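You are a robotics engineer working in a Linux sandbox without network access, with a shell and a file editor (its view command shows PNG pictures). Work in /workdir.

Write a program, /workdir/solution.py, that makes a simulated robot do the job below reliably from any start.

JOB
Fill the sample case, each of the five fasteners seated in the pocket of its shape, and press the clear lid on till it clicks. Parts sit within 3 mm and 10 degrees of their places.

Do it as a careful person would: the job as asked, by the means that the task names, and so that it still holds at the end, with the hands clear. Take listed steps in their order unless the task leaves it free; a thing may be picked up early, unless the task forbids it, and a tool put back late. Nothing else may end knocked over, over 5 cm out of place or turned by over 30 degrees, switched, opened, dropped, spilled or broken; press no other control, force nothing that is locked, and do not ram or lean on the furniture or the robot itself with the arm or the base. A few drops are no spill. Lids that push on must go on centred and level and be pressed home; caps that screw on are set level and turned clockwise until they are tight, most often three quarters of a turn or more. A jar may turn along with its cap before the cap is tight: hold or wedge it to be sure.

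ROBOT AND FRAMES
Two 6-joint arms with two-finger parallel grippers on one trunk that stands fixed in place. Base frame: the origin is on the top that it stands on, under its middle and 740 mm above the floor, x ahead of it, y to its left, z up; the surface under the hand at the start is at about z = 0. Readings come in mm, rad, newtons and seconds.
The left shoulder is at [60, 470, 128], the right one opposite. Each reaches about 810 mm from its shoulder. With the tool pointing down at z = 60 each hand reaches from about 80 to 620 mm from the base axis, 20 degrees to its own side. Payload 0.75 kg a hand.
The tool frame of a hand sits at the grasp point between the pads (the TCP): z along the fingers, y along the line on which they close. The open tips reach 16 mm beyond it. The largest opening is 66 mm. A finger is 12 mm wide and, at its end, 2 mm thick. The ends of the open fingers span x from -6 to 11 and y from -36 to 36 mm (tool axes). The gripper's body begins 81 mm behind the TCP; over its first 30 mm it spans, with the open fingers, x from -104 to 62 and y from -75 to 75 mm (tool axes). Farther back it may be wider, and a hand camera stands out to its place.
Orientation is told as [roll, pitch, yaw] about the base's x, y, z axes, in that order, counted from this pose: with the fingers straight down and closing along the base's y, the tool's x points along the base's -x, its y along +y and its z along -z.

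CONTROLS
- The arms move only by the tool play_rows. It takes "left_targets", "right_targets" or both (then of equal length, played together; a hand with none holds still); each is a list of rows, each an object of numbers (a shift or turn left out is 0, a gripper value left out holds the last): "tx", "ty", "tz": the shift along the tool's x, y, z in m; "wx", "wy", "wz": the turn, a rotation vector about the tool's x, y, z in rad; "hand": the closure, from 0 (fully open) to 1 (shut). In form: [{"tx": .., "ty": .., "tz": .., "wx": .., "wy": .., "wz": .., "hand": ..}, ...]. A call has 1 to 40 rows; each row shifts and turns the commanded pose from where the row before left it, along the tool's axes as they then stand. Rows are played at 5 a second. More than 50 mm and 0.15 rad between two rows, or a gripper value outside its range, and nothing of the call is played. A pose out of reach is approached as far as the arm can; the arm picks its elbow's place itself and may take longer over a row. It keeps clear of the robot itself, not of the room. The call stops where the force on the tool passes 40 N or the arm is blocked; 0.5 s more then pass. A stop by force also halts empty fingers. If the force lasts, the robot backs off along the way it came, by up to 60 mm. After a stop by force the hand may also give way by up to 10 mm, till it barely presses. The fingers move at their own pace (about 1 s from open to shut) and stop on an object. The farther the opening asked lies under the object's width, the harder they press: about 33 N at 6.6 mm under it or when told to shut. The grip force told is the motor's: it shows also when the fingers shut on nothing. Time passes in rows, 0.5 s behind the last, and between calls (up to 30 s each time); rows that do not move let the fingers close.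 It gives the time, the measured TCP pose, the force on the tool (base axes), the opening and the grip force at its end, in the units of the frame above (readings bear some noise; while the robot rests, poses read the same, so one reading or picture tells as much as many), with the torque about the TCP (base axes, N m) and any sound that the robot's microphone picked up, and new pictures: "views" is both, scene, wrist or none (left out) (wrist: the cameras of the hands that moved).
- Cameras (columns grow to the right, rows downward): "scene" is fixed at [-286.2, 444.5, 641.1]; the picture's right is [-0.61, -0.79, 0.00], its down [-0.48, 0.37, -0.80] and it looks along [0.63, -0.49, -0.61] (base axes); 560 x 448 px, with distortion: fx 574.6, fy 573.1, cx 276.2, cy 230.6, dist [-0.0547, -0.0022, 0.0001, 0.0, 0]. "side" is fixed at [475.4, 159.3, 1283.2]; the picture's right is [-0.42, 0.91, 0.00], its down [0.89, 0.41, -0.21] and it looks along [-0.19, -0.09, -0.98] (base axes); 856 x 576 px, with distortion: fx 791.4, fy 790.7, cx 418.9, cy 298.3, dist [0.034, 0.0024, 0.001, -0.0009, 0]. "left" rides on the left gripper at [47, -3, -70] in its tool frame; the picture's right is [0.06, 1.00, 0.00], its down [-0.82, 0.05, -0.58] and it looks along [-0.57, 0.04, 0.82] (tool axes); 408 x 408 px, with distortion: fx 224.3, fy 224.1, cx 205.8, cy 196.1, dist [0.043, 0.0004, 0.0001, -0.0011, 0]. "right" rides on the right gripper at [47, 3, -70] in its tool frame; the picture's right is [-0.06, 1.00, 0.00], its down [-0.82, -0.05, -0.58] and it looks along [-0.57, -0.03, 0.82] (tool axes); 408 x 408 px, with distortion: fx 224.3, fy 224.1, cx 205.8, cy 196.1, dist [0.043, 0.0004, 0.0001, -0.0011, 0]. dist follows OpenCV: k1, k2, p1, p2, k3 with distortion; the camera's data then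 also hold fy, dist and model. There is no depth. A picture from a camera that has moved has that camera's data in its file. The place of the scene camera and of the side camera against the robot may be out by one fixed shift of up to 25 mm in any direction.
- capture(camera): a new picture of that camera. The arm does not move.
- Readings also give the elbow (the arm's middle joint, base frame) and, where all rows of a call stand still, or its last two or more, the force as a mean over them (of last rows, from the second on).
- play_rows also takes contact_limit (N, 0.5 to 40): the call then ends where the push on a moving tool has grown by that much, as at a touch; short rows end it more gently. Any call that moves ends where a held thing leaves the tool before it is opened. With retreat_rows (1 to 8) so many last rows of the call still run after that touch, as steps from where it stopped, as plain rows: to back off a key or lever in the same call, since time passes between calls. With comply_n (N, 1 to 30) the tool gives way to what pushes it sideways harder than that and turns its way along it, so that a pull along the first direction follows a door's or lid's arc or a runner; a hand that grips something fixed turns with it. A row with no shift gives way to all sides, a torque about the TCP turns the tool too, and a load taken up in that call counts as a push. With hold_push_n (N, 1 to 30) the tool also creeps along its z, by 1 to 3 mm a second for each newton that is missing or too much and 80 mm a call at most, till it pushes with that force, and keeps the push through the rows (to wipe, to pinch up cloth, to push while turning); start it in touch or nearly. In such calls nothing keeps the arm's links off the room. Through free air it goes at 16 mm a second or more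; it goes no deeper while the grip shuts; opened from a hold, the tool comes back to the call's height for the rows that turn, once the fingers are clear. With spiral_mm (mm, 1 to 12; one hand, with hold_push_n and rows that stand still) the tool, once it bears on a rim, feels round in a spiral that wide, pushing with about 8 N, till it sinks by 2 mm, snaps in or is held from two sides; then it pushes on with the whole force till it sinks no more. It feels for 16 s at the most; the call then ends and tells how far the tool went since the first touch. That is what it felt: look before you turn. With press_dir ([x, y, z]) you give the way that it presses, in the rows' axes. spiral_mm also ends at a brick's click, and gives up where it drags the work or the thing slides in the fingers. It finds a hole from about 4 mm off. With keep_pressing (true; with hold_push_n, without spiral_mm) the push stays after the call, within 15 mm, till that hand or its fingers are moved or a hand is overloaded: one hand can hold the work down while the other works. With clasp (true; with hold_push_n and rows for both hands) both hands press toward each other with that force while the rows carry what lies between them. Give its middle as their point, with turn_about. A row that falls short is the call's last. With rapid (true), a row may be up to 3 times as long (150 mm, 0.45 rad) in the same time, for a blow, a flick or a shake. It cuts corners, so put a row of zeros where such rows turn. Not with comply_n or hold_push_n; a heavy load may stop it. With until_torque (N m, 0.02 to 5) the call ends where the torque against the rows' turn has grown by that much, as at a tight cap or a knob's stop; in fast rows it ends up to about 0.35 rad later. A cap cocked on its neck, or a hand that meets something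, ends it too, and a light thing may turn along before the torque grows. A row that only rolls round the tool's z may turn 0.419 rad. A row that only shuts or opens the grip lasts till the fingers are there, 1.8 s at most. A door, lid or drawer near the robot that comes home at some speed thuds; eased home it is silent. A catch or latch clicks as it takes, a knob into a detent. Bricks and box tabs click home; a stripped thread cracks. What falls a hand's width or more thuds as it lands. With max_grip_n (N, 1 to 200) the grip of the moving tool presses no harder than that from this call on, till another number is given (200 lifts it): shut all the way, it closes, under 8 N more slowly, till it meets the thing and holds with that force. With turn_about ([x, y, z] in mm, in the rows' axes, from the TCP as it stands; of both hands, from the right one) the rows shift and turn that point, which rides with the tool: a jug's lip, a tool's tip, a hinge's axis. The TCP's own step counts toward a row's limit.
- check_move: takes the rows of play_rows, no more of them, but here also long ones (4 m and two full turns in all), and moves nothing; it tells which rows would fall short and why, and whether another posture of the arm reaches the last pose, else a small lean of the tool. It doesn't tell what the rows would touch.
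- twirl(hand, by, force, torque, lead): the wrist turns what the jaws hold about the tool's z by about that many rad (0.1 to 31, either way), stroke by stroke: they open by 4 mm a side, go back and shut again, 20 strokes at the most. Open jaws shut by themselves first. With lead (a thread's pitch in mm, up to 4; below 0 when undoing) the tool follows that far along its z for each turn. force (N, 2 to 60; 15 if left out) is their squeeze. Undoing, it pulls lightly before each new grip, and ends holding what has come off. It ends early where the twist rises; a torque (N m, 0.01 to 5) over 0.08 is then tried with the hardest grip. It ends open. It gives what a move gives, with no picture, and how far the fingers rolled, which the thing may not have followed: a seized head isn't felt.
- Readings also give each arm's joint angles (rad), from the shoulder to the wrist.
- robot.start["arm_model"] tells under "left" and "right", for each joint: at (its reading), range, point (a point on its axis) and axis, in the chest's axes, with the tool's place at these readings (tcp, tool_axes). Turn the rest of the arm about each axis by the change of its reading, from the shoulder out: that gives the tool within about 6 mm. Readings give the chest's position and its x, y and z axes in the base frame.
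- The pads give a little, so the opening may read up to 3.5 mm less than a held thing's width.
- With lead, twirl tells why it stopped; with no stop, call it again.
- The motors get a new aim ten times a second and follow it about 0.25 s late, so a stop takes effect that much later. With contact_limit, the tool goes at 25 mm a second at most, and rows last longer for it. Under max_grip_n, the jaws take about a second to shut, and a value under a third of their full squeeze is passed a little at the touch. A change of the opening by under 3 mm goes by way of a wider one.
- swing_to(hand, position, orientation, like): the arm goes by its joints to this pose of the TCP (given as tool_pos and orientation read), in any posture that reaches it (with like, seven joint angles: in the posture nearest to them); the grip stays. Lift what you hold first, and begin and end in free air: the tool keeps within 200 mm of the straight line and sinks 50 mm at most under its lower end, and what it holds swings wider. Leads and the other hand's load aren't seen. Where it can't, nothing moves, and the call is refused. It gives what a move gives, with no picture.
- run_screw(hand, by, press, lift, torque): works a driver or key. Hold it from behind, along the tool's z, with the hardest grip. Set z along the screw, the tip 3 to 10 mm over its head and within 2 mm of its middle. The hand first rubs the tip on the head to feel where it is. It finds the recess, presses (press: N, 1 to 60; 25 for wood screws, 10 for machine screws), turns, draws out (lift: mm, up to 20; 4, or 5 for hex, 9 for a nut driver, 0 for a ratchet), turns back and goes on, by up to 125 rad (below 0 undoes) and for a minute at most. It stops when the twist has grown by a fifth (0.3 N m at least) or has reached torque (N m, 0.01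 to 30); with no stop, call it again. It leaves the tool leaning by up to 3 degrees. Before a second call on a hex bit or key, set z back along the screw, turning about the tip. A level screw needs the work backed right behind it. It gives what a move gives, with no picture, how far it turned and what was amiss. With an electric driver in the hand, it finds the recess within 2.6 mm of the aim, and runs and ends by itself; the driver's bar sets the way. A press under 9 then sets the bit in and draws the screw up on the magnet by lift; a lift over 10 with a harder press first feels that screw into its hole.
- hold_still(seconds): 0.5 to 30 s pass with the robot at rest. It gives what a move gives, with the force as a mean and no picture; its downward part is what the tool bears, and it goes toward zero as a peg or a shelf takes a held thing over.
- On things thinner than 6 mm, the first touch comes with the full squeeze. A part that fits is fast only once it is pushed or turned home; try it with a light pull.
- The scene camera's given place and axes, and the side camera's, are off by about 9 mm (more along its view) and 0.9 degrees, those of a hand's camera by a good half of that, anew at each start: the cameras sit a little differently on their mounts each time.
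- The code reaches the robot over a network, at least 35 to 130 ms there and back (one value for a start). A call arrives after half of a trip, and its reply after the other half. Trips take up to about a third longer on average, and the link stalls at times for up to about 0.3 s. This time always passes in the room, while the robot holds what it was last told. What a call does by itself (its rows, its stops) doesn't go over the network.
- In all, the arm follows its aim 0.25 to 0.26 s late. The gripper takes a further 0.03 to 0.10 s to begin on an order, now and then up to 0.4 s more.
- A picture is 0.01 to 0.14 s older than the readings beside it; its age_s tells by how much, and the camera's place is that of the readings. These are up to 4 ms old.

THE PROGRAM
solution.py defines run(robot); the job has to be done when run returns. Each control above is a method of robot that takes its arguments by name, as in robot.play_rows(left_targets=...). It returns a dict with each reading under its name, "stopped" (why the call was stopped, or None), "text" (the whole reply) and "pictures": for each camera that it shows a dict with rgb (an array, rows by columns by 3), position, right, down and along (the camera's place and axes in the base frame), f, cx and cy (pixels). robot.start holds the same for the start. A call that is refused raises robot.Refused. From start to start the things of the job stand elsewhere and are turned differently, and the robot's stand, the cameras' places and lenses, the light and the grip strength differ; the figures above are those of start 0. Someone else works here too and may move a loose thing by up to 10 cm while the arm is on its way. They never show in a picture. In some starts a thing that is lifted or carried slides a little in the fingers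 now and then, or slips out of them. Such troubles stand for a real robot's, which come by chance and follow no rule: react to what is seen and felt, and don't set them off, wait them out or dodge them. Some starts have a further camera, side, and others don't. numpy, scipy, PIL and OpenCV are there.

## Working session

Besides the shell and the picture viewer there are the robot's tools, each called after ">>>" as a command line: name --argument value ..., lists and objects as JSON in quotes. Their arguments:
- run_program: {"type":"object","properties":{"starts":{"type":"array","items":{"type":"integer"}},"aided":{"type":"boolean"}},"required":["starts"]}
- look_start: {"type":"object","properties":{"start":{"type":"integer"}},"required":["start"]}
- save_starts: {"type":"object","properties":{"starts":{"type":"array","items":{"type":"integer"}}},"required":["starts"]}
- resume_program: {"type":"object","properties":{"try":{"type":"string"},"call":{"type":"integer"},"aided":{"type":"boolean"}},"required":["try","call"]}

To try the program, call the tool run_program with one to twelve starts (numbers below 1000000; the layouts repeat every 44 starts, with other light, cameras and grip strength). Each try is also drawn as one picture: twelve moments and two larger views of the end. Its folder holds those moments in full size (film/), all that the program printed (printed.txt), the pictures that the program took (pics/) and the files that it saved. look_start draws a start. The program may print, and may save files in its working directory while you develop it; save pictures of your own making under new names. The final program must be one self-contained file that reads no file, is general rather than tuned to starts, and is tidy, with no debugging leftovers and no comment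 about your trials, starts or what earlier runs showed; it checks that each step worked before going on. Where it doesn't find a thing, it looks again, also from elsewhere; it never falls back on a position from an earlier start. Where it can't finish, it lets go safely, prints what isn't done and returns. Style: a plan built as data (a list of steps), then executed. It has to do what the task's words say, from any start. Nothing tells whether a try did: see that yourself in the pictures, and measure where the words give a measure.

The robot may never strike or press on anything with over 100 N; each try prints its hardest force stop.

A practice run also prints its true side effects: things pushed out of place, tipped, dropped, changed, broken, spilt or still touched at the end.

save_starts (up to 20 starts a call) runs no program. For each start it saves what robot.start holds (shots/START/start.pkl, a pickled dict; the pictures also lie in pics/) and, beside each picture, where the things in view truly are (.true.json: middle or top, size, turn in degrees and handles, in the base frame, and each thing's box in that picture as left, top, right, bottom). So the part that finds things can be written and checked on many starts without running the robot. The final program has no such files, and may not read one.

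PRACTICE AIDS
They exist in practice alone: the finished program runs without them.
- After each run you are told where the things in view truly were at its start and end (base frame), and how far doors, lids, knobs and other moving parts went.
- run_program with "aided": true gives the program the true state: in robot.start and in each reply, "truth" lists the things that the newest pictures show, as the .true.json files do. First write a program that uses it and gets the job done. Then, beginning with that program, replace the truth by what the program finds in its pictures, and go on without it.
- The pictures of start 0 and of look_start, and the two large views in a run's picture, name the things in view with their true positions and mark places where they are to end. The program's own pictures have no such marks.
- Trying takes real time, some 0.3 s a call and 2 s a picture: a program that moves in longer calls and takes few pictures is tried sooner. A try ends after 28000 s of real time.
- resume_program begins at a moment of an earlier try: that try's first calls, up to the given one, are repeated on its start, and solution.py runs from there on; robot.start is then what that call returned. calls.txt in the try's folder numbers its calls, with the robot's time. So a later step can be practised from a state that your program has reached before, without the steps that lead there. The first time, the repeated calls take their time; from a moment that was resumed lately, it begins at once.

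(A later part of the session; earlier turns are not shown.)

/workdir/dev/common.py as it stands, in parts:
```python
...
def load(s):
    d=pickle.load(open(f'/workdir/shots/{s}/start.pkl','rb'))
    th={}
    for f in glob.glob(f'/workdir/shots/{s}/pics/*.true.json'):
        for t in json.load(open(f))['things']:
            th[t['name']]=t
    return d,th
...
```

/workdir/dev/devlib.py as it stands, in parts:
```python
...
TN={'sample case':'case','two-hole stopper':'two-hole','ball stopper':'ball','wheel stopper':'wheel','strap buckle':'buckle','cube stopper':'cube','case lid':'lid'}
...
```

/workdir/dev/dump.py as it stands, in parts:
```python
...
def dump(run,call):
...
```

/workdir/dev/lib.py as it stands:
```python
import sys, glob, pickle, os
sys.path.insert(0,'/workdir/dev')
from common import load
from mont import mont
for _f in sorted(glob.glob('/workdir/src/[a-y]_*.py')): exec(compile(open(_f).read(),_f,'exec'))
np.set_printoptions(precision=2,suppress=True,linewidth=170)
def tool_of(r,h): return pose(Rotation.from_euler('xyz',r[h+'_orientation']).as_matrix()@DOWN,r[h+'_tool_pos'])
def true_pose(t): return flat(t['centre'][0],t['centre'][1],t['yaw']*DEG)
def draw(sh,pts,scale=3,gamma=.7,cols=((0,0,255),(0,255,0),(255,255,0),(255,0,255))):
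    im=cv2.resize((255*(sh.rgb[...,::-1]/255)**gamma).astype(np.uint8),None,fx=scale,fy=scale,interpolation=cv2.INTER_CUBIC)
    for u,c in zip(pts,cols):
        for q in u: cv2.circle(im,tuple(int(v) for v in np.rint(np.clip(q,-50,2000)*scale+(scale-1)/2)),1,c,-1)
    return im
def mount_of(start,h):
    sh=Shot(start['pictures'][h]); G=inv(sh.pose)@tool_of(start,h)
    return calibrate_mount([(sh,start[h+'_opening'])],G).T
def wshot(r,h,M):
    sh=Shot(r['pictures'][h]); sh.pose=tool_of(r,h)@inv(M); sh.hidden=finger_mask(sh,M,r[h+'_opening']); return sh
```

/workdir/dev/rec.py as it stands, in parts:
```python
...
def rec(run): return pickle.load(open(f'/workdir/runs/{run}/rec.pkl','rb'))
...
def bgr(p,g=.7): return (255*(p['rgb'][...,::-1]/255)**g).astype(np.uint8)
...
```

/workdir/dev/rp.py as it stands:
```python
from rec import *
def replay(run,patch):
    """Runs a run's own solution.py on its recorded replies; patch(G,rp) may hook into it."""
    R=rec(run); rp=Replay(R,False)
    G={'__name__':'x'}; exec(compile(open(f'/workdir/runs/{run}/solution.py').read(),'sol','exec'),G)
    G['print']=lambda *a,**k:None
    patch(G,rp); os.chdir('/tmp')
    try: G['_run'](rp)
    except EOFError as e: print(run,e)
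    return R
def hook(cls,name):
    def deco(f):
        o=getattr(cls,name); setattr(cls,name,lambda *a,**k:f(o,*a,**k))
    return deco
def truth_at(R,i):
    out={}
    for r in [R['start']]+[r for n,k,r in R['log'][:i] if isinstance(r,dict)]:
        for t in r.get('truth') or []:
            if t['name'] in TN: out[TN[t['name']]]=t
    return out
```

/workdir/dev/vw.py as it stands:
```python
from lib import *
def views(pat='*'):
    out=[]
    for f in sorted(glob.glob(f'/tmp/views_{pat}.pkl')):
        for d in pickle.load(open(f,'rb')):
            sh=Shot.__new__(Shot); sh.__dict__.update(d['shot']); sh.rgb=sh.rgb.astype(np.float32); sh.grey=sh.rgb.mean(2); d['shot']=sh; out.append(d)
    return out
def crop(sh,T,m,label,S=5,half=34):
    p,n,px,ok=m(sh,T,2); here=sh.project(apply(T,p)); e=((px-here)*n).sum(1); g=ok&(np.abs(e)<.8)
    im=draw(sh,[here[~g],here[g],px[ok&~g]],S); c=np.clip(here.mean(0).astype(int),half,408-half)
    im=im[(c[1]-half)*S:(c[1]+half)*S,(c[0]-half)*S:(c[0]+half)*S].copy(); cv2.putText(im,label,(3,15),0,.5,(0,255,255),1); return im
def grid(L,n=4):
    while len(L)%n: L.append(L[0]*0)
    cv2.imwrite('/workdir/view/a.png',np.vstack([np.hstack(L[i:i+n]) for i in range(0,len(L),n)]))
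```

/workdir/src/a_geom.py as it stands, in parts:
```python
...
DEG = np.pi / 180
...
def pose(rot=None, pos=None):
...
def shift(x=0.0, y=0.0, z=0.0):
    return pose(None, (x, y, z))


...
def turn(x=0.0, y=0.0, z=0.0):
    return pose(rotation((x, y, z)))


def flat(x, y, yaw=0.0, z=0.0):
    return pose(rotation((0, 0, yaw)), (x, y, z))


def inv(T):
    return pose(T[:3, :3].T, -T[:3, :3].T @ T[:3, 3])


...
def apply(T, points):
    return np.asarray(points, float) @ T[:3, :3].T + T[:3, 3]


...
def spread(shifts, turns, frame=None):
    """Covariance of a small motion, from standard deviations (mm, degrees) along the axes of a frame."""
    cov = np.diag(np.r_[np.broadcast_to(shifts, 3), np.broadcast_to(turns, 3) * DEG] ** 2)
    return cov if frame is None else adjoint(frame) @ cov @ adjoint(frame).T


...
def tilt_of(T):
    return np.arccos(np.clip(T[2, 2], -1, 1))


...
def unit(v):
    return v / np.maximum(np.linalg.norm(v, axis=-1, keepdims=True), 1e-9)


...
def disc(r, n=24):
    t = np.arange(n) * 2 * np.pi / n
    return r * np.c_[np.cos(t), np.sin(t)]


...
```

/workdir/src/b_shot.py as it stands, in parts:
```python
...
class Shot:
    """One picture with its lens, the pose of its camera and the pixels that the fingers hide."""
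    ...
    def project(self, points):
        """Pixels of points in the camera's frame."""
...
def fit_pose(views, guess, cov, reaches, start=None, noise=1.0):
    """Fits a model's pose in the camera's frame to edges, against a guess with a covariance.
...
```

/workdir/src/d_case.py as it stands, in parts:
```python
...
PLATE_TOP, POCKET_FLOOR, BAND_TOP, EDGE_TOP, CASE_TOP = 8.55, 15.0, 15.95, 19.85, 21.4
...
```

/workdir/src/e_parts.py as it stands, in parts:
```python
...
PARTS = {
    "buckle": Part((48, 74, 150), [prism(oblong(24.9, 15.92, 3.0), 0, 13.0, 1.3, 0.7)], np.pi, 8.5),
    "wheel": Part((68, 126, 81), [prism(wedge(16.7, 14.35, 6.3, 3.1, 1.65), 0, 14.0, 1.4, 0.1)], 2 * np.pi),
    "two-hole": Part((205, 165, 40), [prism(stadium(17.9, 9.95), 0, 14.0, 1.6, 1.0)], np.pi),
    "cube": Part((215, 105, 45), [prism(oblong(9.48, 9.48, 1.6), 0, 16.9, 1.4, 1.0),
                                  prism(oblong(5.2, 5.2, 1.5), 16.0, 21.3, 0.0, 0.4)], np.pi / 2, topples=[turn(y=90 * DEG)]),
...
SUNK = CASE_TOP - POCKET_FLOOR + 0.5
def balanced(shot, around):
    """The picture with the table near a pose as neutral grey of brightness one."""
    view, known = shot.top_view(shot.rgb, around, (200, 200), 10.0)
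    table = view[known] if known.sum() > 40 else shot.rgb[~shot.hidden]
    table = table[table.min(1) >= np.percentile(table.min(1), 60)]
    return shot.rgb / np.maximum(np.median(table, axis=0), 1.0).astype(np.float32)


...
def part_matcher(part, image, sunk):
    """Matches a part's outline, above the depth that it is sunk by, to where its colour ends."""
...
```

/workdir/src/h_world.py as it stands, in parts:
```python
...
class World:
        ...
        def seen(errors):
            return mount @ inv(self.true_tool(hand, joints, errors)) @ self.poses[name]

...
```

>>> run_program --starts '[12,17,26,27,30,32]' --aided true

```text
start 12: the program ran to its end; ended at 536 s after 444 calls; force stops 0; side effects: none; picture: runs/034_start12/film.png
truly, at the start (base frame, mm): sample case middle [217.0, 92.0, 11.0], turned 178.0 degrees; two-hole stopper middle [280.0, -87.0, 7.0], turned 129.0 degrees; ball stopper middle [260.0, 249.0, 11.0], turned 57.0 degrees; wheel stopper middle [370.0, 337.0, 7.0], turned -176.0 degrees; strap buckle middle [502.0, -31.0, 7.0], turned 125.0 degrees; cube stopper middle [447.0, 362.0, 11.0], turned -127.0 degrees; case lid middle [496.0, 136.0, 25.0], turned -94.0 degrees; scrap tray middle [335.0, -280.0, 13.0], turned -90.0 degrees; stock carton middle [655.0, 150.0, 50.0], turned -93.0 degrees; stock carton middle [645.0, 420.0, 60.0], turned -88.0 degrees
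truly, at the end (base frame, mm): sample case middle [215.0, 99.0, 11.0], turned 178.0 degrees; two-hole stopper middle [280.0, -87.0, 7.0], turned 129.0 degrees; ball stopper middle [216.0, 123.0, 26.0], turned -128.0 degrees; wheel stopper middle [370.0, 337.0, 7.0], turned -176.0 degrees; strap buckle middle [502.0, -31.0, 7.0], turned 125.0 degrees; cube stopper middle [447.0, 362.0, 11.0], turned -127.0 degrees; case lid middle [496.0, 136.0, 25.0], turned -94.0 degrees; dispenser foot middle [325.0, -480.0, 49.0], turned -90.0 degrees; scrap tray middle [335.0, -280.0, 13.0], turned -90.0 degrees; leaflet middle [604.0, -480.0, 133.0], turned -90.0 degrees; spool middle [305.0, -650.0, 29.0], turned -90.0 degrees; empty spool middle [415.0, -720.0, 29.0], turned -90.0 degrees; stock carton middle [655.0, 150.0, 50.0], turned -93.0 degrees
settled [-0.85  1.50 -0.29] [-2.20  2.00  6.50]
TRUTH 0 {'name': 'ball stopper', 'centre': [218.0, 117.0, 26.0], 'size': [19.0, 19.0, 21.0], 'yaw': -137.0, 'tilt': 0, 'foot_top_z': [15.0, 36.0]}
settled [ 0.24 -0.43  1.20] [-0.10  2.10  9.20]
TRUTH 1 {'name': 'ball stopper', 'centre': [217.0, 119.0, 26.0], 'size': [19.0, 19.0, 21.0], 'yaw': -134.0, 'tilt': 13, 'foot_top_z': [13.0, 39.0]}
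settled [-0.85  1.07  0.25] [ 1.10 -3.50 10.30]
TRUTH 2 {'name': 'ball stopper', 'centre': [217.0, 121.0, 26.0], 'size': [19.0, 19.0, 21.0], 'yaw': -131.0, 'tilt': 1, 'foot_top_z': [15.0, 36.0]}
settled [-1.82  0.94  0.84] [-0.40  1.40 11.90]
TRUTH 3 {'name': 'ball stopper', 'centre': [219.0, 119.0, 26.0], 'size': [19.0, 19.0, 21.0], 'yaw': -130.0, 'tilt': 0, 'foot_top_z': [15.0, 36.0]}
tilted
TRUTH 4 {'name': 'ball stopper', 'centre': [216.0, 123.0, 26.0], 'size': [19.0, 19.0, 21.0], 'yaw': -128.0, 'tilt': 13, 'foot_top_z': [13.0, 39.0]}

start 17: the program ran to its end; ended at 511 s after 440 calls; force stops 0; side effects: none; picture: runs/034_start17/film.png
truly, at the start (base frame, mm): sample case middle [199.0, 199.0, 11.0], turned 11.0 degrees; two-hole stopper middle [371.0, -131.0, 7.0], turned -152.0 degrees; ball stopper middle [422.0, 191.0, 11.0], turned 173.0 degrees; wheel stopper middle [275.0, 351.0, 7.0], turned 10.0 degrees; strap buckle middle [207.0, 37.0, 7.0], turned -106.0 degrees; cube stopper middle [420.0, 328.0, 11.0], turned -147.0 degrees; case lid middle [440.0, 52.0, 25.0], turned 112.0 degrees; dispenser foot middle [325.0, -480.0, 49.0], turned -90.0 degrees; leaflet middle [604.0, -480.0, 133.0], turned -90.0 degrees; spool middle [305.0, -650.0, 29.0], turned -90.0 degrees; scrap tray middle [335.0, -280.0, 13.0], turned -90.0 degrees; empty spool middle [415.0, -720.0, 29.0], turned -90.0 degrees; stock carton middle [645.0, 420.0, 60.0], turned -88.0 degrees
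truly, at the end (base frame, mm): sample case middle [198.0, 201.0, 11.0], turned 11.0 degrees; two-hole stopper middle [371.0, -131.0, 7.0], turned -152.0 degrees; ball stopper middle [203.0, 178.0, 26.0], turned 167.0 degrees; wheel stopper middle [275.0, 351.0, 7.0], turned 10.0 degrees; strap buckle middle [207.0, 37.0, 7.0], turned -106.0 degrees; cube stopper middle [420.0, 328.0, 11.0], turned -147.0 degrees; case lid middle [440.0, 52.0, 25.0], turned 112.0 degrees; dispenser foot middle [325.0, -480.0, 49.0], turned -90.0 degrees; scrap tray middle [335.0, -280.0, 13.0], turned -90.0 degrees; leaflet middle [604.0, -480.0, 133.0], turned -90.0 degrees; spool middle [305.0, -650.0, 29.0], turned -90.0 degrees; empty spool middle [415.0, -720.0, 29.0], turned -90.0 degrees
settled [ 1.13  0.37  0.54] [-0.70  1.30 13.70]
TRUTH 0 {'name': 'ball stopper', 'centre': [204.0, 175.0, 26.0], 'size': [19.0, 19.0, 21.0], 'yaw': -132.0, 'tilt': 3, 'foot_top_z': [15.0, 37.0]}
settled [-0.08 -0.85  0.36] [-1.70  3.00 11.80]
TRUTH 1 {'name': 'ball stopper', 'centre': [204.0, 174.0, 26.0], 'size': [19.0, 19.0, 21.0], 'yaw': 166.0, 'tilt': 0, 'foot_top_z': [15.0, 36.0]}
settled [ 0.36  0.08  0.35] [-1.30  3.20 11.30]
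TRUTH 2 {'name': 'ball stopper', 'centre': [204.0, 175.0, 26.0], 'size': [19.0, 19.0, 21.0], 'yaw': 166.0, 'tilt': 0, 'foot_top_z': [15.0, 36.0]}
settled [-0.62 -1.57  0.18] [-0.40  0.20  9.30]
TRUTH 3 {'name': 'ball stopper', 'centre': [204.0, 174.0, 26.0], 'size': [19.0, 19.0, 21.0], 'yaw': 167.0, 'tilt': 0, 'foot_top_z': [15.0, 36.0]}
tilted
TRUTH 4 {'name': 'ball stopper', 'centre': [203.0, 178.0, 26.0], 'size': [19.0, 19.0, 21.0], 'yaw': 167.0, 'tilt': 42, 'foot_top_z': [10.0, 42.0]}

start 26: the program ran to its end; ended at 522 s after 433 calls; force stops 0; side effects: none; picture: runs/034_start26/film.png
truly, at the start (base frame, mm): sample case middle [264.0, 80.0, 11.0], turned -97.0 degrees; two-hole stopper middle [364.0, -65.0, 7.0], turned 121.0 degrees; ball stopper middle [145.0, 251.0, 11.0], turned 99.0 degrees; wheel stopper middle [306.0, 377.0, 7.0], turned 41.0 degrees; strap buckle middle [87.0, 59.0, 7.0], turned 50.0 degrees; cube stopper middle [235.0, 216.0, 11.0], turned 173.0 degrees; case lid middle [450.0, 172.0, 25.0], turned -92.0 degrees; leaflet middle [554.0, -480.0, 133.0], turned -90.0 degrees; dispenser foot middle [275.0, -480.0, 49.0], turned -90.0 degrees; spool middle [255.0, -650.0, 29.0], turned -90.0 degrees; scrap tray middle [285.0, -280.0, 13.0], turned -90.0 degrees; empty spool middle [365.0, -720.0, 29.0], turned -90.0 degrees
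truly, at the end (base frame, mm): sample case middle [263.0, 83.0, 11.0], turned -98.0 degrees; two-hole stopper middle [364.0, -65.0, 7.0], turned 121.0 degrees; ball stopper middle [235.0, 84.0, 26.0], turned -1.0 degrees; wheel stopper middle [306.0, 377.0, 7.0], turned 41.0 degrees; strap buckle middle [87.0, 59.0, 7.0], turned 50.0 degrees; cube stopper middle [235.0, 216.0, 11.0], turned 173.0 degrees; case lid middle [450.0, 172.0, 25.0], turned -92.0 degrees; leaflet middle [554.0, -480.0, 133.0], turned -90.0 degrees; dispenser foot middle [275.0, -480.0, 49.0], turned -90.0 degrees; scrap tray middle [285.0, -280.0, 13.0], turned -90.0 degrees; stock carton middle [605.0, 150.0, 50.0], turned -93.0 degrees; spool middle [255.0, -650.0, 29.0], turned -90.0 degrees; empty spool middle [365.0, -720.0, 29.0], turned -90.0 degrees; stock carton middle [595.0, 420.0, 60.0], turned -88.0 degrees
settled [-1.51 -0.88  0.33] [-1.50  4.10  9.60]
TRUTH 0 {'name': 'ball stopper', 'centre': [237.0, 85.0, 26.0], 'size': [19.0, 19.0, 21.0], 'yaw': -1.0, 'tilt': 3, 'foot_top_z': [15.0, 37.0]}
settled [ 1.44  0.44 -0.05] [ 0.80 -1.40 10.10]
TRUTH 1 {'name': 'ball stopper', 'centre': [237.0, 85.0, 26.0], 'size': [19.0, 19.0, 21.0], 'yaw': 0.0, 'tilt': 0, 'foot_top_z': [15.0, 36.0]}
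settled [ 1.96  0.86  0.44] [-2.70  5.60 10.60]
TRUTH 2 {'name': 'ball stopper', 'centre': [238.0, 84.0, 26.0], 'size': [19.0, 19.0, 21.0], 'yaw': 4.0, 'tilt': 0, 'foot_top_z': [15.0, 36.0]}
settled [ 0.99  0.67  0.89] [-0.30  1.00  9.30]
TRUTH 3 {'name': 'ball stopper', 'centre': [238.0, 86.0, 26.0], 'size': [19.0, 19.0, 21.0], 'yaw': 5.0, 'tilt': 1, 'foot_top_z': [15.0, 36.0]}
tilted
TRUTH 4 {'name': 'ball stopper', 'centre': [235.0, 84.0, 26.0], 'size': [19.0, 19.0, 21.0], 'yaw': -1.0, 'tilt': 42, 'foot_top_z': [9.0, 43.0]}

start 27: the program ran to its end; ended at 481 s after 429 calls; force stops 0; side effects: none; picture: runs/034_start27/film.png
truly, at the start (base frame, mm): sample case middle [198.0, 147.0, 11.0], turned 85.0 degrees; two-hole stopper middle [256.0, 316.0, 7.0], turned 102.0 degrees; ball stopper middle [98.0, -34.0, 11.0], turned 68.0 degrees; wheel stopper middle [366.0, 256.0, 7.0], turned 64.0 degrees; strap buckle middle [305.0, -75.0, 7.0], turned -28.0 degrees; cube stopper middle [449.0, 325.0, 11.0], turned 138.0 degrees; case lid middle [435.0, 109.0, 25.0], turned 37.0 degrees; scrap tray middle [335.0, -280.0, 13.0], turned -90.0 degrees; stock carton middle [655.0, 150.0, 50.0], turned -93.0 degrees
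truly, at the end (base frame, mm): sample case middle [197.0, 149.0, 11.0], turned 85.0 degrees; two-hole stopper middle [256.0, 316.0, 7.0], turned 102.0 degrees; ball stopper middle [223.0, 146.0, 26.0], turned -162.0 degrees; wheel stopper middle [366.0, 256.0, 7.0], turned 64.0 degrees; strap buckle middle [305.0, -75.0, 7.0], turned -28.0 degrees; cube stopper middle [449.0, 325.0, 11.0], turned 138.0 degrees; case lid middle [435.0, 109.0, 25.0], turned 37.0 degrees; dispenser foot middle [325.0, -480.0, 49.0], turned -90.0 degrees; scrap tray middle [335.0, -280.0, 13.0], turned -90.0 degrees; leaflet middle [604.0, -480.0, 133.0], turned -90.0 degrees; spool middle [305.0, -650.0, 29.0], turned -90.0 degrees; empty spool middle [415.0, -720.0, 29.0], turned -90.0 degrees; stock carton middle [655.0, 150.0, 50.0], turned -93.0 degrees
settled [-0.10  0.08  0.00] [-1.50  0.70 10.40]
TRUTH 0 {'name': 'ball stopper', 'centre': [223.0, 146.0, 26.0], 'size': [19.0, 19.0, 21.0], 'yaw': -159.0, 'tilt': 0, 'foot_top_z': [15.0, 36.0]}
settled [-0.83 -0.12  0.96] [-1.50 -0.50 12.90]
TRUTH 1 {'name': 'ball stopper', 'centre': [223.0, 146.0, 26.0], 'size': [19.0, 19.0, 21.0], 'yaw': -159.0, 'tilt': 2, 'foot_top_z': [15.0, 37.0]}
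settled [-1.60 -0.08  0.24] [-0.40  0.60  9.50]
TRUTH 2 {'name': 'ball stopper', 'centre': [223.0, 146.0, 26.0], 'size': [19.0, 19.0, 21.0], 'yaw': -160.0, 'tilt': 0, 'foot_top_z': [15.0, 36.0]}
settled [-0.10 -0.67  0.21] [ 0.40  1.40  9.60]
TRUTH 3 {'name': 'ball stopper', 'centre': [223.0, 147.0, 26.0], 'size': [19.0, 19.0, 21.0], 'yaw': -159.0, 'tilt': 0, 'foot_top_z': [15.0, 36.0]}
tilted
TRUTH 4 {'name': 'ball stopper', 'centre': [223.0, 146.0, 26.0], 'size': [19.0, 19.0, 21.0], 'yaw': -162.0, 'tilt': 3, 'foot_top_z': [15.0, 37.0]}

start 30: the program ran to its end; ended at 573 s after 461 calls; force stops 0; side effects: none; picture: runs/034_start30/film.png
truly, at the start (base frame, mm): sample case middle [178.0, -50.0, 11.0], turned 54.0 degrees; two-hole stopper middle [173.0, 115.0, 7.0], turned -65.0 degrees; ball stopper middle [291.0, 311.0, 11.0], turned -33.0 degrees; wheel stopper middle [480.0, 228.0, 7.0], turned -53.0 degrees; strap buckle middle [274.0, 179.0, 7.0], turned 141.0 degrees; cube stopper middle [254.0, 270.0, 11.0], turned 98.0 degrees; case lid middle [353.0, 445.0, 25.0], turned -18.0 degrees; dispenser foot middle [325.0, -480.0, 49.0], turned -90.0 degrees; leaflet middle [604.0, -480.0, 133.0], turned -90.0 degrees; spool middle [305.0, -650.0, 29.0], turned -90.0 degrees; scrap tray middle [335.0, -280.0, 13.0], turned -90.0 degrees; empty spool middle [415.0, -720.0, 29.0], turned -90.0 degrees
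truly, at the end (base frame, mm): sample case middle [179.0, -47.0, 11.0], turned 54.0 degrees; two-hole stopper middle [173.0, 115.0, 7.0], turned -65.0 degrees; ball stopper middle [201.0, -61.0, 26.0], turned 114.0 degrees; wheel stopper middle [480.0, 228.0, 7.0], turned -53.0 degrees; strap buckle middle [274.0, 179.0, 7.0], turned 141.0 degrees; cube stopper middle [254.0, 270.0, 11.0], turned 98.0 degrees; case lid middle [415.0, 489.0, 25.0], turned -20.0 degrees; dispenser foot middle [325.0, -480.0, 49.0], turned -90.0 degrees; scrap tray middle [335.0, -280.0, 13.0], turned -90.0 degrees; leaflet middle [604.0, -480.0, 133.0], turned -90.0 degrees; spool middle [305.0, -650.0, 29.0], turned -90.0 degrees; empty spool middle [415.0, -720.0, 29.0], turned -90.0 degrees
settled [-0.22 -0.78  0.42] [-0.60  0.10  9.70]
TRUTH 0 {'name': 'ball stopper', 'centre': [199.0, -63.0, 26.0], 'size': [19.0, 19.0, 21.0], 'yaw': 39.0, 'tilt': 2, 'foot_top_z': [15.0, 37.0]}
settled [ 0.51  0.89  0.26] [-0.80  3.10  9.20]
TRUTH 1 {'name': 'ball stopper', 'centre': [199.0, -64.0, 26.0], 'size': [19.0, 19.0, 21.0], 'yaw': -176.0, 'tilt': 1, 'foot_top_z': [15.0, 36.0]}
settled [-0.87  1.37  1.19] [-1.50  2.80  9.90]
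TRUTH 2 {'name': 'ball stopper', 'centre': [200.0, -65.0, 26.0], 'size': [19.0, 19.0, 21.0], 'yaw': 125.0, 'tilt': 0, 'foot_top_z': [15.0, 36.0]}
settled [ 0.30  1.81  0.67] [ 0.80  1.20 10.70]
TRUTH 3 {'name': 'ball stopper', 'centre': [200.0, -65.0, 26.0], 'size': [19.0, 19.0, 21.0], 'yaw': -177.0, 'tilt': 1, 'foot_top_z': [15.0, 36.0]}
tilted
TRUTH 4 {'name': 'ball stopper', 'centre': [201.0, -61.0, 26.0], 'size': [19.0, 19.0, 21.0], 'yaw': 114.0, 'tilt': 0, 'foot_top_z': [15.0, 36.0]}

start 32: the program ran to its end; ended at 442 s after 380 calls; force stops 0; side effects: none; picture: runs/034_start32/film.png
truly, at the start (base frame, mm): sample case middle [257.0, 125.0, 11.0], turned -35.0 degrees; two-hole stopper middle [263.0, -73.0, 7.0], turned 68.0 degrees; ball stopper middle [379.0, -134.0, 11.0], turned 127.0 degrees; wheel stopper middle [317.0, 295.0, 7.0], turned 136.0 degrees; strap buckle middle [489.0, -44.0, 7.0], turned 112.0 degrees; cube stopper middle [189.0, 293.0, 11.0], turned -126.0 degrees; case lid middle [472.0, 177.0, 25.0], turned -87.0 degrees; scrap tray middle [335.0, -280.0, 13.0], turned -90.0 degrees; stock carton middle [655.0, 150.0, 50.0], turned -93.0 degrees; stock carton middle [645.0, 420.0, 60.0], turned -88.0 degrees
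truly, at the end (base frame, mm): sample case middle [256.0, 126.0, 11.0], turned -35.0 degrees; two-hole stopper middle [263.0, -73.0, 7.0], turned 68.0 degrees; ball stopper middle [244.0, 104.0, 26.0], turned 92.0 degrees; wheel stopper middle [317.0, 295.0, 7.0], turned 136.0 degrees; strap buckle middle [489.0, -44.0, 7.0], turned 112.0 degrees; cube stopper middle [189.0, 293.0, 11.0], turned -126.0 degrees; case lid middle [472.0, 177.0, 25.0], turned -87.0 degrees; dispenser foot middle [325.0, -480.0, 49.0], turned -90.0 degrees; scrap tray middle [335.0, -280.0, 13.0], turned -90.0 degrees; leaflet middle [604.0, -480.0, 133.0], turned -90.0 degrees; spool middle [305.0, -650.0, 29.0], turned -90.0 degrees; empty spool middle [415.0, -720.0, 29.0], turned -90.0 degrees
trouble the ball isn't where it was
settled [ 0.16  1.50  0.41] [ 1.30  3.40  9.20]
TRUTH 1 {'name': 'ball stopper', 'centre': [241.0, 103.0, 26.0], 'size': [19.0, 19.0, 21.0], 'yaw': 124.0, 'tilt': 4, 'foot_top_z': [15.0, 37.0]}
settled [ 1.63 -0.99  1.58] [-1.80  1.80 10.90]
TRUTH 2 {'name': 'ball stopper', 'centre': [242.0, 103.0, 26.0], 'size': [19.0, 19.0, 21.0], 'yaw': 93.0, 'tilt': 0, 'foot_top_z': [15.0, 36.0]}
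settled [ 0.77 -0.58  0.22] [ 0.50 -0.80 10.60]
TRUTH 3 {'name': 'ball stopper', 'centre': [242.0, 103.0, 26.0], 'size': [19.0, 19.0, 21.0], 'yaw': 93.0, 'tilt': 0, 'foot_top_z': [15.0, 36.0]}
tilted
TRUTH 4 {'name': 'ball stopper', 'centre': [244.0, 104.0, 26.0], 'size': [19.0, 19.0, 21.0], 'yaw': 92.0, 'tilt': 42, 'foot_top_z': [12.0, 40.0]}
```

```bash
cd /workdir; cut -c1-200 runs/034_start12/exp.txt | sed -n 8,50p; cd dev; python - <<'EOF'
from rp import *
R=rec('034_start12'); last=None
for i,(n,k,r) in enumerate(R['log'],1):
    if isinstance(r,dict) and r.get('pictures'):
        for t in r.get('truth') or []:
            if 'ball' in t['name'] and i<230: print(i,t['centre'],t['tilt'],end=' | ')
EOF
```

```text
42   find ball (260,250,-0,15°) (259,251,-0,14°) calls 3 ball 0.78/42 ball 0.77/43 ball 0.76/42 ball 0.82/45 ball 1.00/53
43   pick ball left (260,250,-0,14°) lean 0 r 297 t=57
54     opening 17.4 tips 6.9 [ 0.86 -0.06 -0.33  0.08  0.31  0.10] ball 1.00/64 ball 1.00/71 ball 0.92/46
57     sight  slid [ 0.03  0.07  0.08 -0.02 -0.03 -0.00] F-1 tips 6.8 ball 1.00/50 case 0.97/100
59     sight [ 0.39 -0.81 25.19  0.05  0.28  0.45] [ 0.60 -1.22 23.72  0.13  0.12  0.44] F1 tips 6.7 ball 1.00/50 case 0.98/121
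64     sight [ 1.48 -0.35 10.24 -0.45 -0.11 -0.22] [ 1.29  0.01 10.15 -0.29 -0.13 -0.25] F2 tips 6.7 ball 1.00/50 case 0.96/99
98     sight [-1.15  1.91  0.87  0.24  0.23 -0.80] [-1.40  1.71  0.72  0.27  0.14 -0.80] F2 tips 6.6 ball 1.00/29 case 0.93/96
101 >> settled [-0.85  1.50 -0.29] [-2.20  2.00  6.50]
108     seat ball True 1.00/68 [-0.63  1.05  0.14]
108 >> TRUTH 0 {'name': 'ball stopper', 'centre': [218.0, 117.0, 26.0], 'size': [19.0, 19.0, 21.0], 'yaw': -137.0, 'tilt': 0, 'foot_top_z': [15.0, 36.0]}
110     seat ball True 1.00/36 [-0.21 -0.50 -0.23]
112     seat ball True 1.00/36 [ 0.48 -0.00 -0.15]
115   find ball (218,119,15,178° TILT 0) (218,118,16,177° TILT 2) calls 3 ball 0.72/43 ball 0.62/34 ball 0.74/45 ball 0.73/43 ball 0.96/54
116   pick ball left (218,118,16,177° TILT 2) lean 0 r 385 t=133
127     opening 17.4 tips 6.6 [-1.93 -0.13 -0.31 -0.70 -1.91  0.24] ball 0.95/60 ball 1.00/62 ball 1.00/39
137   set down ball (194,213,0,-0°)
140   find ball (194,213,0,-0°) (195,213,-0,-0°) calls 3 ball 0.79/45 ball 0.78/45 ball 0.78/45 ball 0.78/45 ball 1.00/54
141   pick ball left (195,213,-0,-0°) lean 0 r 290 t=175
153     opening 17.4 tips 6.0 [-0.19 -0.04  0.55 -0.08  0.08  0.12] ball 1.00/64 ball 1.00/70 ball 0.94/47
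156     sight  slid [-0.33  0.04 -0.17 -0.05 -0.18 -0.00] F-0 tips 6.2 ball 0.69/35 case 0.97/96
158     sight [ 1.12  0.18 23.95  0.39 -0.22  0.41] [ 1.10  0.13 23.73  0.36 -0.25  0.40] F3 tips 6.2 ball 0.70/35 case 0.97/116
163     sight [-0.70  0.27 10.92 -0.01  0.37 -0.21] [-0.64  0.30 10.63 -0.05  0.36 -0.22] F3 tips 6.1 ball 0.70/35 case 0.93/99
181     sight [ 0.22 -0.31  2.61 -0.17  0.13 -0.01] [ 0.26 -0.39  2.49 -0.18  0.11 -0.03] F4 tips 6.1 ball 0.70/35 case 0.92/88
184 >> settled [ 0.24 -0.43  1.20] [-0.10  2.10  9.20]
191     seat ball True 1.00/68 [ 0.78 -1.51 -0.24]
191 >> TRUTH 1 {'name': 'ball stopper', 'centre': [217.0, 119.0, 26.0], 'size': [19.0, 19.0, 21.0], 'yaw': -134.0, 'tilt': 13, 'foot_top_z': [13.0, 39.0]}
194   find ball (217,120,15,178° TILT 0) (217,121,16,178° TILT 2) calls 3 ball 0.77/49 ball 0.75/48 ball 0.66/38 ball 0.69/41 ball 0.98/57
195   pick ball left (217,121,16,178° TILT 2) lean 0 r 382 t=231
207     opening 17.4 tips 4.9 [ 1.48 -1.05 -0.04 -7.50 -5.76  0.38] ball 1.00/64 ball 1.00/69 ball 1.00/35
218   set down ball (233,212,0,0°)
221   find ball (233,212,0,0°) (234,212,-0,-1°) calls 3 ball 0.78/46 ball 0.76/44 ball 0.78/45 ball 0.78/45 ball 1.00/54
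222   pick ball left (234,212,-0,-1°) lean 0 r 311 t=274
234     opening 17.4 tips 6.3 [-0.72 -0.03  0.31  0.07 -0.01  0.11] ball 1.00/65 ball 1.00/69 ball 0.96/49
237     sight  slid [ 0.03  0.01  0.02  0.04 -0.01  0.00] F-1 tips 6.2 ball 1.00/50 case 0.96/92
239     sight [-1.89  0.03 26.67  0.26 -0.03  0.30] [-1.54  0.03 25.91  0.41 -0.04  0.29] F2 tips 6.2 ball 1.00/50 case 0.96/121
244     sight [ 0.55 -0.25  9.97 -0.38  0.08 -0.38] [ 0.66 -0.11  9.88 -0.27  0.07 -0.36] F2 tips 6.1 ball 1.00/51 case 0.93/95
270     sight [-0.33  0.29  1.40 -0.61  0.07 -0.44] [-0.71  0.72  1.24 -0.50  0.06 -0.38] F3 tips 6.1 ball 1.00/33 case 0.93/94
273 >> settled [-0.85  1.07  0.25] [ 1.10 -3.50 10.30]
281     seat ball True 0.99/68 [ 0.52 -1.12  0.38]
281 >> TRUTH 2 {'name': 'ball stopper', 'centre': [217.0, 121.0, 26.0], 'size': [19.0, 19.0, 21.0], 'yaw': -131.0, 'tilt': 1, 'foot_top_z': [15.0, 36.0]}
284   find ball (217,121,15,178° TILT 0) (217,123,16,178° TILT 5) calls 3 ball 0.75/47 ball 0.75/47 ball 0.64/37 ball 0.57/32 ball 1.00/57
285   pick ball left (217,123,16,178° TILT 5) lean 0 r 381 t=336
297     opening 17.4 tips 7.3 [-0.90  0.09 -1.04  1.30 -0.62 -0.21] ball 1.00/62 ball 1.00/71 ball 1.00/35
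4 [260.0, 249.0, 11.0] 0 | 7 [260.0, 249.0, 11.0] 0 | 10 [260.0, 249.0, 11.0] 0 | 13 [260.0, 249.0, 11.0] 0 | 16 [260.0, 249.0, 11.0] 0 | 19 [260.0, 249.0, 11.0] 0 | 22 [260.0, 249.0, 11.0] 0 | 25 [260.0, 249.0, 11.0] 0 | 29 [260.0, 249.0, 11.0] 0 | 33 [260.0, 249.0, 11.0] 0 | 36 [260.0, 249.0, 11.0] 0 | 39 [260.0, 249.0, 11.0] 0 | 42 [260.0, 249.0, 11.0] 0 | 45 [260.0, 249.0, 11.0] 0 | 47 [260.0, 249.0, 11.0] 0 | 54 [261.0, 247.0, 10.0] 1 | 57 [221.0, 119.0, 93.0] 1 | 59 [217.0, 120.0, 50.0] 1 | 64 [217.0, 118.0, 36.0] 1 | 98 [219.0, 117.0, 27.0] 1 | 108 [218.0, 117.0, 26.0] 0 | 110 [218.0, 117.0, 26.0] 0 | 112 [218.0, 117.0, 26.0] 0 | 115 [218.0, 117.0, 26.0] 0 | 118 [218.0, 117.0, 26.0] 0 | 120 [218.0, 117.0, 26.0] 0 | 127 [218.0, 118.0, 26.0] 1 | 140 [196.0, 212.0, 11.0] 0 | 143 [196.0, 212.0, 11.0] 0 | 145 [196.0, 212.0, 11.0] 0 | 153 [196.0, 212.0, 10.0] 0 | 156 [219.0, 118.0, 91.0] 13 | 158 [216.0, 118.0, 48.0] 13 | 163 [218.0, 117.0, 36.0] 13 | 181 [217.0, 118.0, 27.0] 13 | 191 [217.0, 119.0, 26.0] 13 | 194 [217.0, 119.0, 26.0] 13 | 197 [217.0, 119.0, 26.0] 13 | 199 [217.0, 119.0, 26.0] 13 | 207 [217.0, 121.0, 26.0] 13 | 221 [235.0, 211.0, 11.0] 0 | 224 [235.0, 211.0, 11.0] 0 | 226 [235.0, 211.0, 11.0] 0 | 
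```

```bash
cd /workdir/dev; cat > t78.py <<'EOF'
from rp import *
from vw import grid
def cr(run,i,half=34,S=5):
    R=rec(run) if run not in C else C[run]; C[run]=R
    nt=[n for n in R['notes'] if n['i']==i and n['name']=='ball'][-1]
    r=R['log'][i-1][2]; sh=Shot(list(r['pictures'].values())[0]); c=np.clip(sh.project(apply(nt['T'],[0,0,11])).astype(int),half,408-half)
    t=[t for t in r['truth'] if 'ball' in t['name']]
    im=cv2.resize(bgr(dict(rgb=sh.rgb[c[1]-half:c[1]+half,c[0]-half:c[0]+half]),.8),None,fx=S,fy=S,interpolation=cv2.INTER_CUBIC)
    cv2.putText(im,'%s %d t%s'%(run[9:],i,t[0]['tilt'] if t else '?'),(3,15),0,.5,(0,255,255),1); return im
C={}
L=[cr('034_start12',i) for i in (153,156,158,181,191,108,110,112)]
for s in (12,17,26,32):
    run='034_start%d'%s; R=C.get(run) or rec(run); C[run]=R
    I=sorted({n['i'] for n in R['notes'] if n['name']=='ball'})[-3:]
    L+=[cr(run,i) for i in I]
grid(L,5)
EOF
python t78.py
```

```text
(no output)
```

View /workdir/view/a.png

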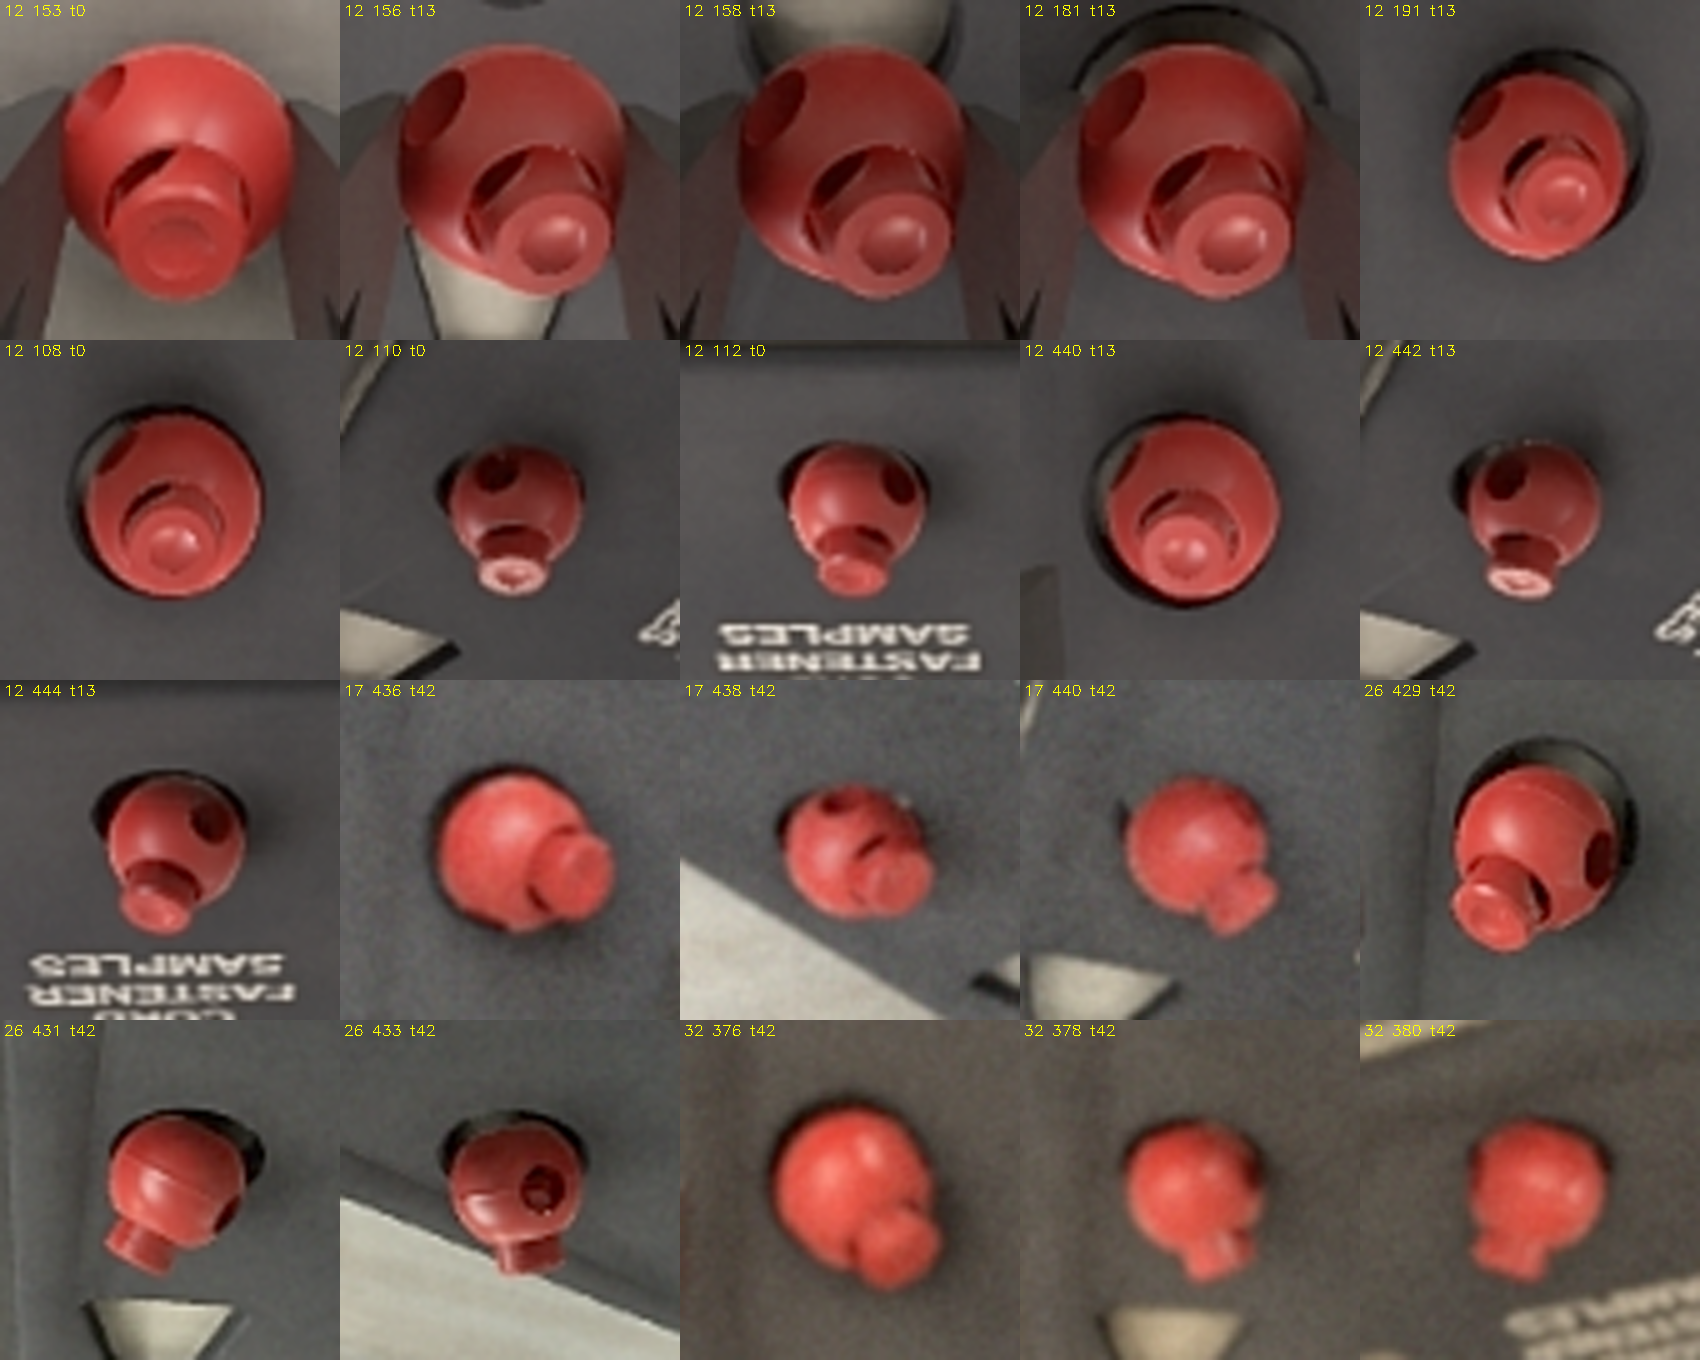

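```bash
cd /workdir/dev; cat > t79.py <<'EOF'
"""Collects in-hand and seated views of the parts with the true tilt."""
from rp import *
out=[]
for d in sorted(glob.glob('/workdir/runs/03[2-4]_*/rec.pkl')):
    run=d.split('/')[-2]; R=rec(run); seen=set()
    for nt in R['notes']:
        n,i=nt['name'],nt['i']
        if n not in PARTS or (i,n) in seen: continue
        kind='load' if any(l[0]==n for l in nt['loads']) else 'seat' if n in nt['seated'] else None
        r=R['log'][i-1][2]
        if kind is None or not isinstance(r,dict) or not r.get('pictures'): continue
        seen.add((i,n)); t=[t for t in r['truth'] if TN.get(t['name'])==n]
        p=dict(list(r['pictures'].values())[0])
        out.append(dict(run=run,i=i,name=n,kind=kind,pic=p,pose=nt['pose'],hidden=nt['hidden'],guess=nt['guess'],cov=nt['cov'],tilt=t[0]['tilt'] if t else None,share=nt['share']))
pickle.dump(out,open('/tmp/tv.pkl','wb')); print(len(out),Counter((d['name'],d['kind']) for d in out))
EOF
python t79.py
cat > t80.py <<'EOF'
from rp import *
import sys,time
V=pickle.load(open('/tmp/tv.pkl','rb')); kind=sys.argv[1]; res=[]
def shot_of(d):
    sh=Shot(d['pic']); sh.pose=d['pose']; sh.hidden=np.unpackbits(d['hidden'])[:408*408].reshape(408,408).astype(bool); return sh
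t0=time.time()
for d in V:
    if d['kind']!=kind or (d['name']!='ball' and d['share']>.93 and d['i']%4): continue
    sh=shot_of(d); g=d['guess']; W=sh.pose@g; n=d['name']
    sunk=SUNK+POCKET_FLOOR-W[2,3] if W[2,3]<23 and (kind=='seat' or W[2,3]>10) else -1
    m=part_matcher(PARTS[n],balanced(sh,flat(*W[:2,3])),sunk)
    f0=fit_pose([(sh,m)],g,d['cov'],(8,5,3,2))
    mid=shift(z=9); cov=spread(2.0 if kind=='load' else (1.5,1.5,.5),(20,20,8),mid)
    F=[fit_pose([(sh,m)],g,cov,(8,5,3,2),g@mid@turn(*w)@inv(mid)) for w in [(0,0),*disc(20*DEG,6),*(disc(42*DEG,8) if n=='ball' and kind=='seat' else [])]]
    f=max(F,key=lambda f:f.share*np.sqrt(f.good)-.01*tilt_of(inv(g)@f.T)/DEG)
    view=np.degrees(np.arccos(unit(inv(g)[:3,3]-(0,0,9))[2]))
    res.append((d['run'],d['i'],n,view,d['tilt'],f0.share,f0.good,f.share,f.good,tilt_of(sh.pose@f.T)/DEG,tilt_of(sh.pose@F[0].T)/DEG,np.sqrt(np.linalg.eigvalsh(f.cov[3:5,3:5]).max())/DEG))
pickle.dump(res,open(f'/tmp/res_{kind}.pkl','wb')); print(time.time()-t0,len(res))
EOF
(timeout 560 python t80.py load & timeout 560 python t80.py seat; wait)
```

```text
987 Counter({('ball', 'load'): 261, ('ball', 'seat'): 105, ('buckle', 'load'): 102, ('wheel', 'load'): 100, ('cube', 'load'): 100, ('two-hole', 'load'): 96, ('buckle', 'seat'): 56, ('wheel', 'seat'): 56, ('cube', 'seat'): 56, ('two-hole', 'seat'): 55})
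24.943668365478516 170
36.628050327301025 383
```

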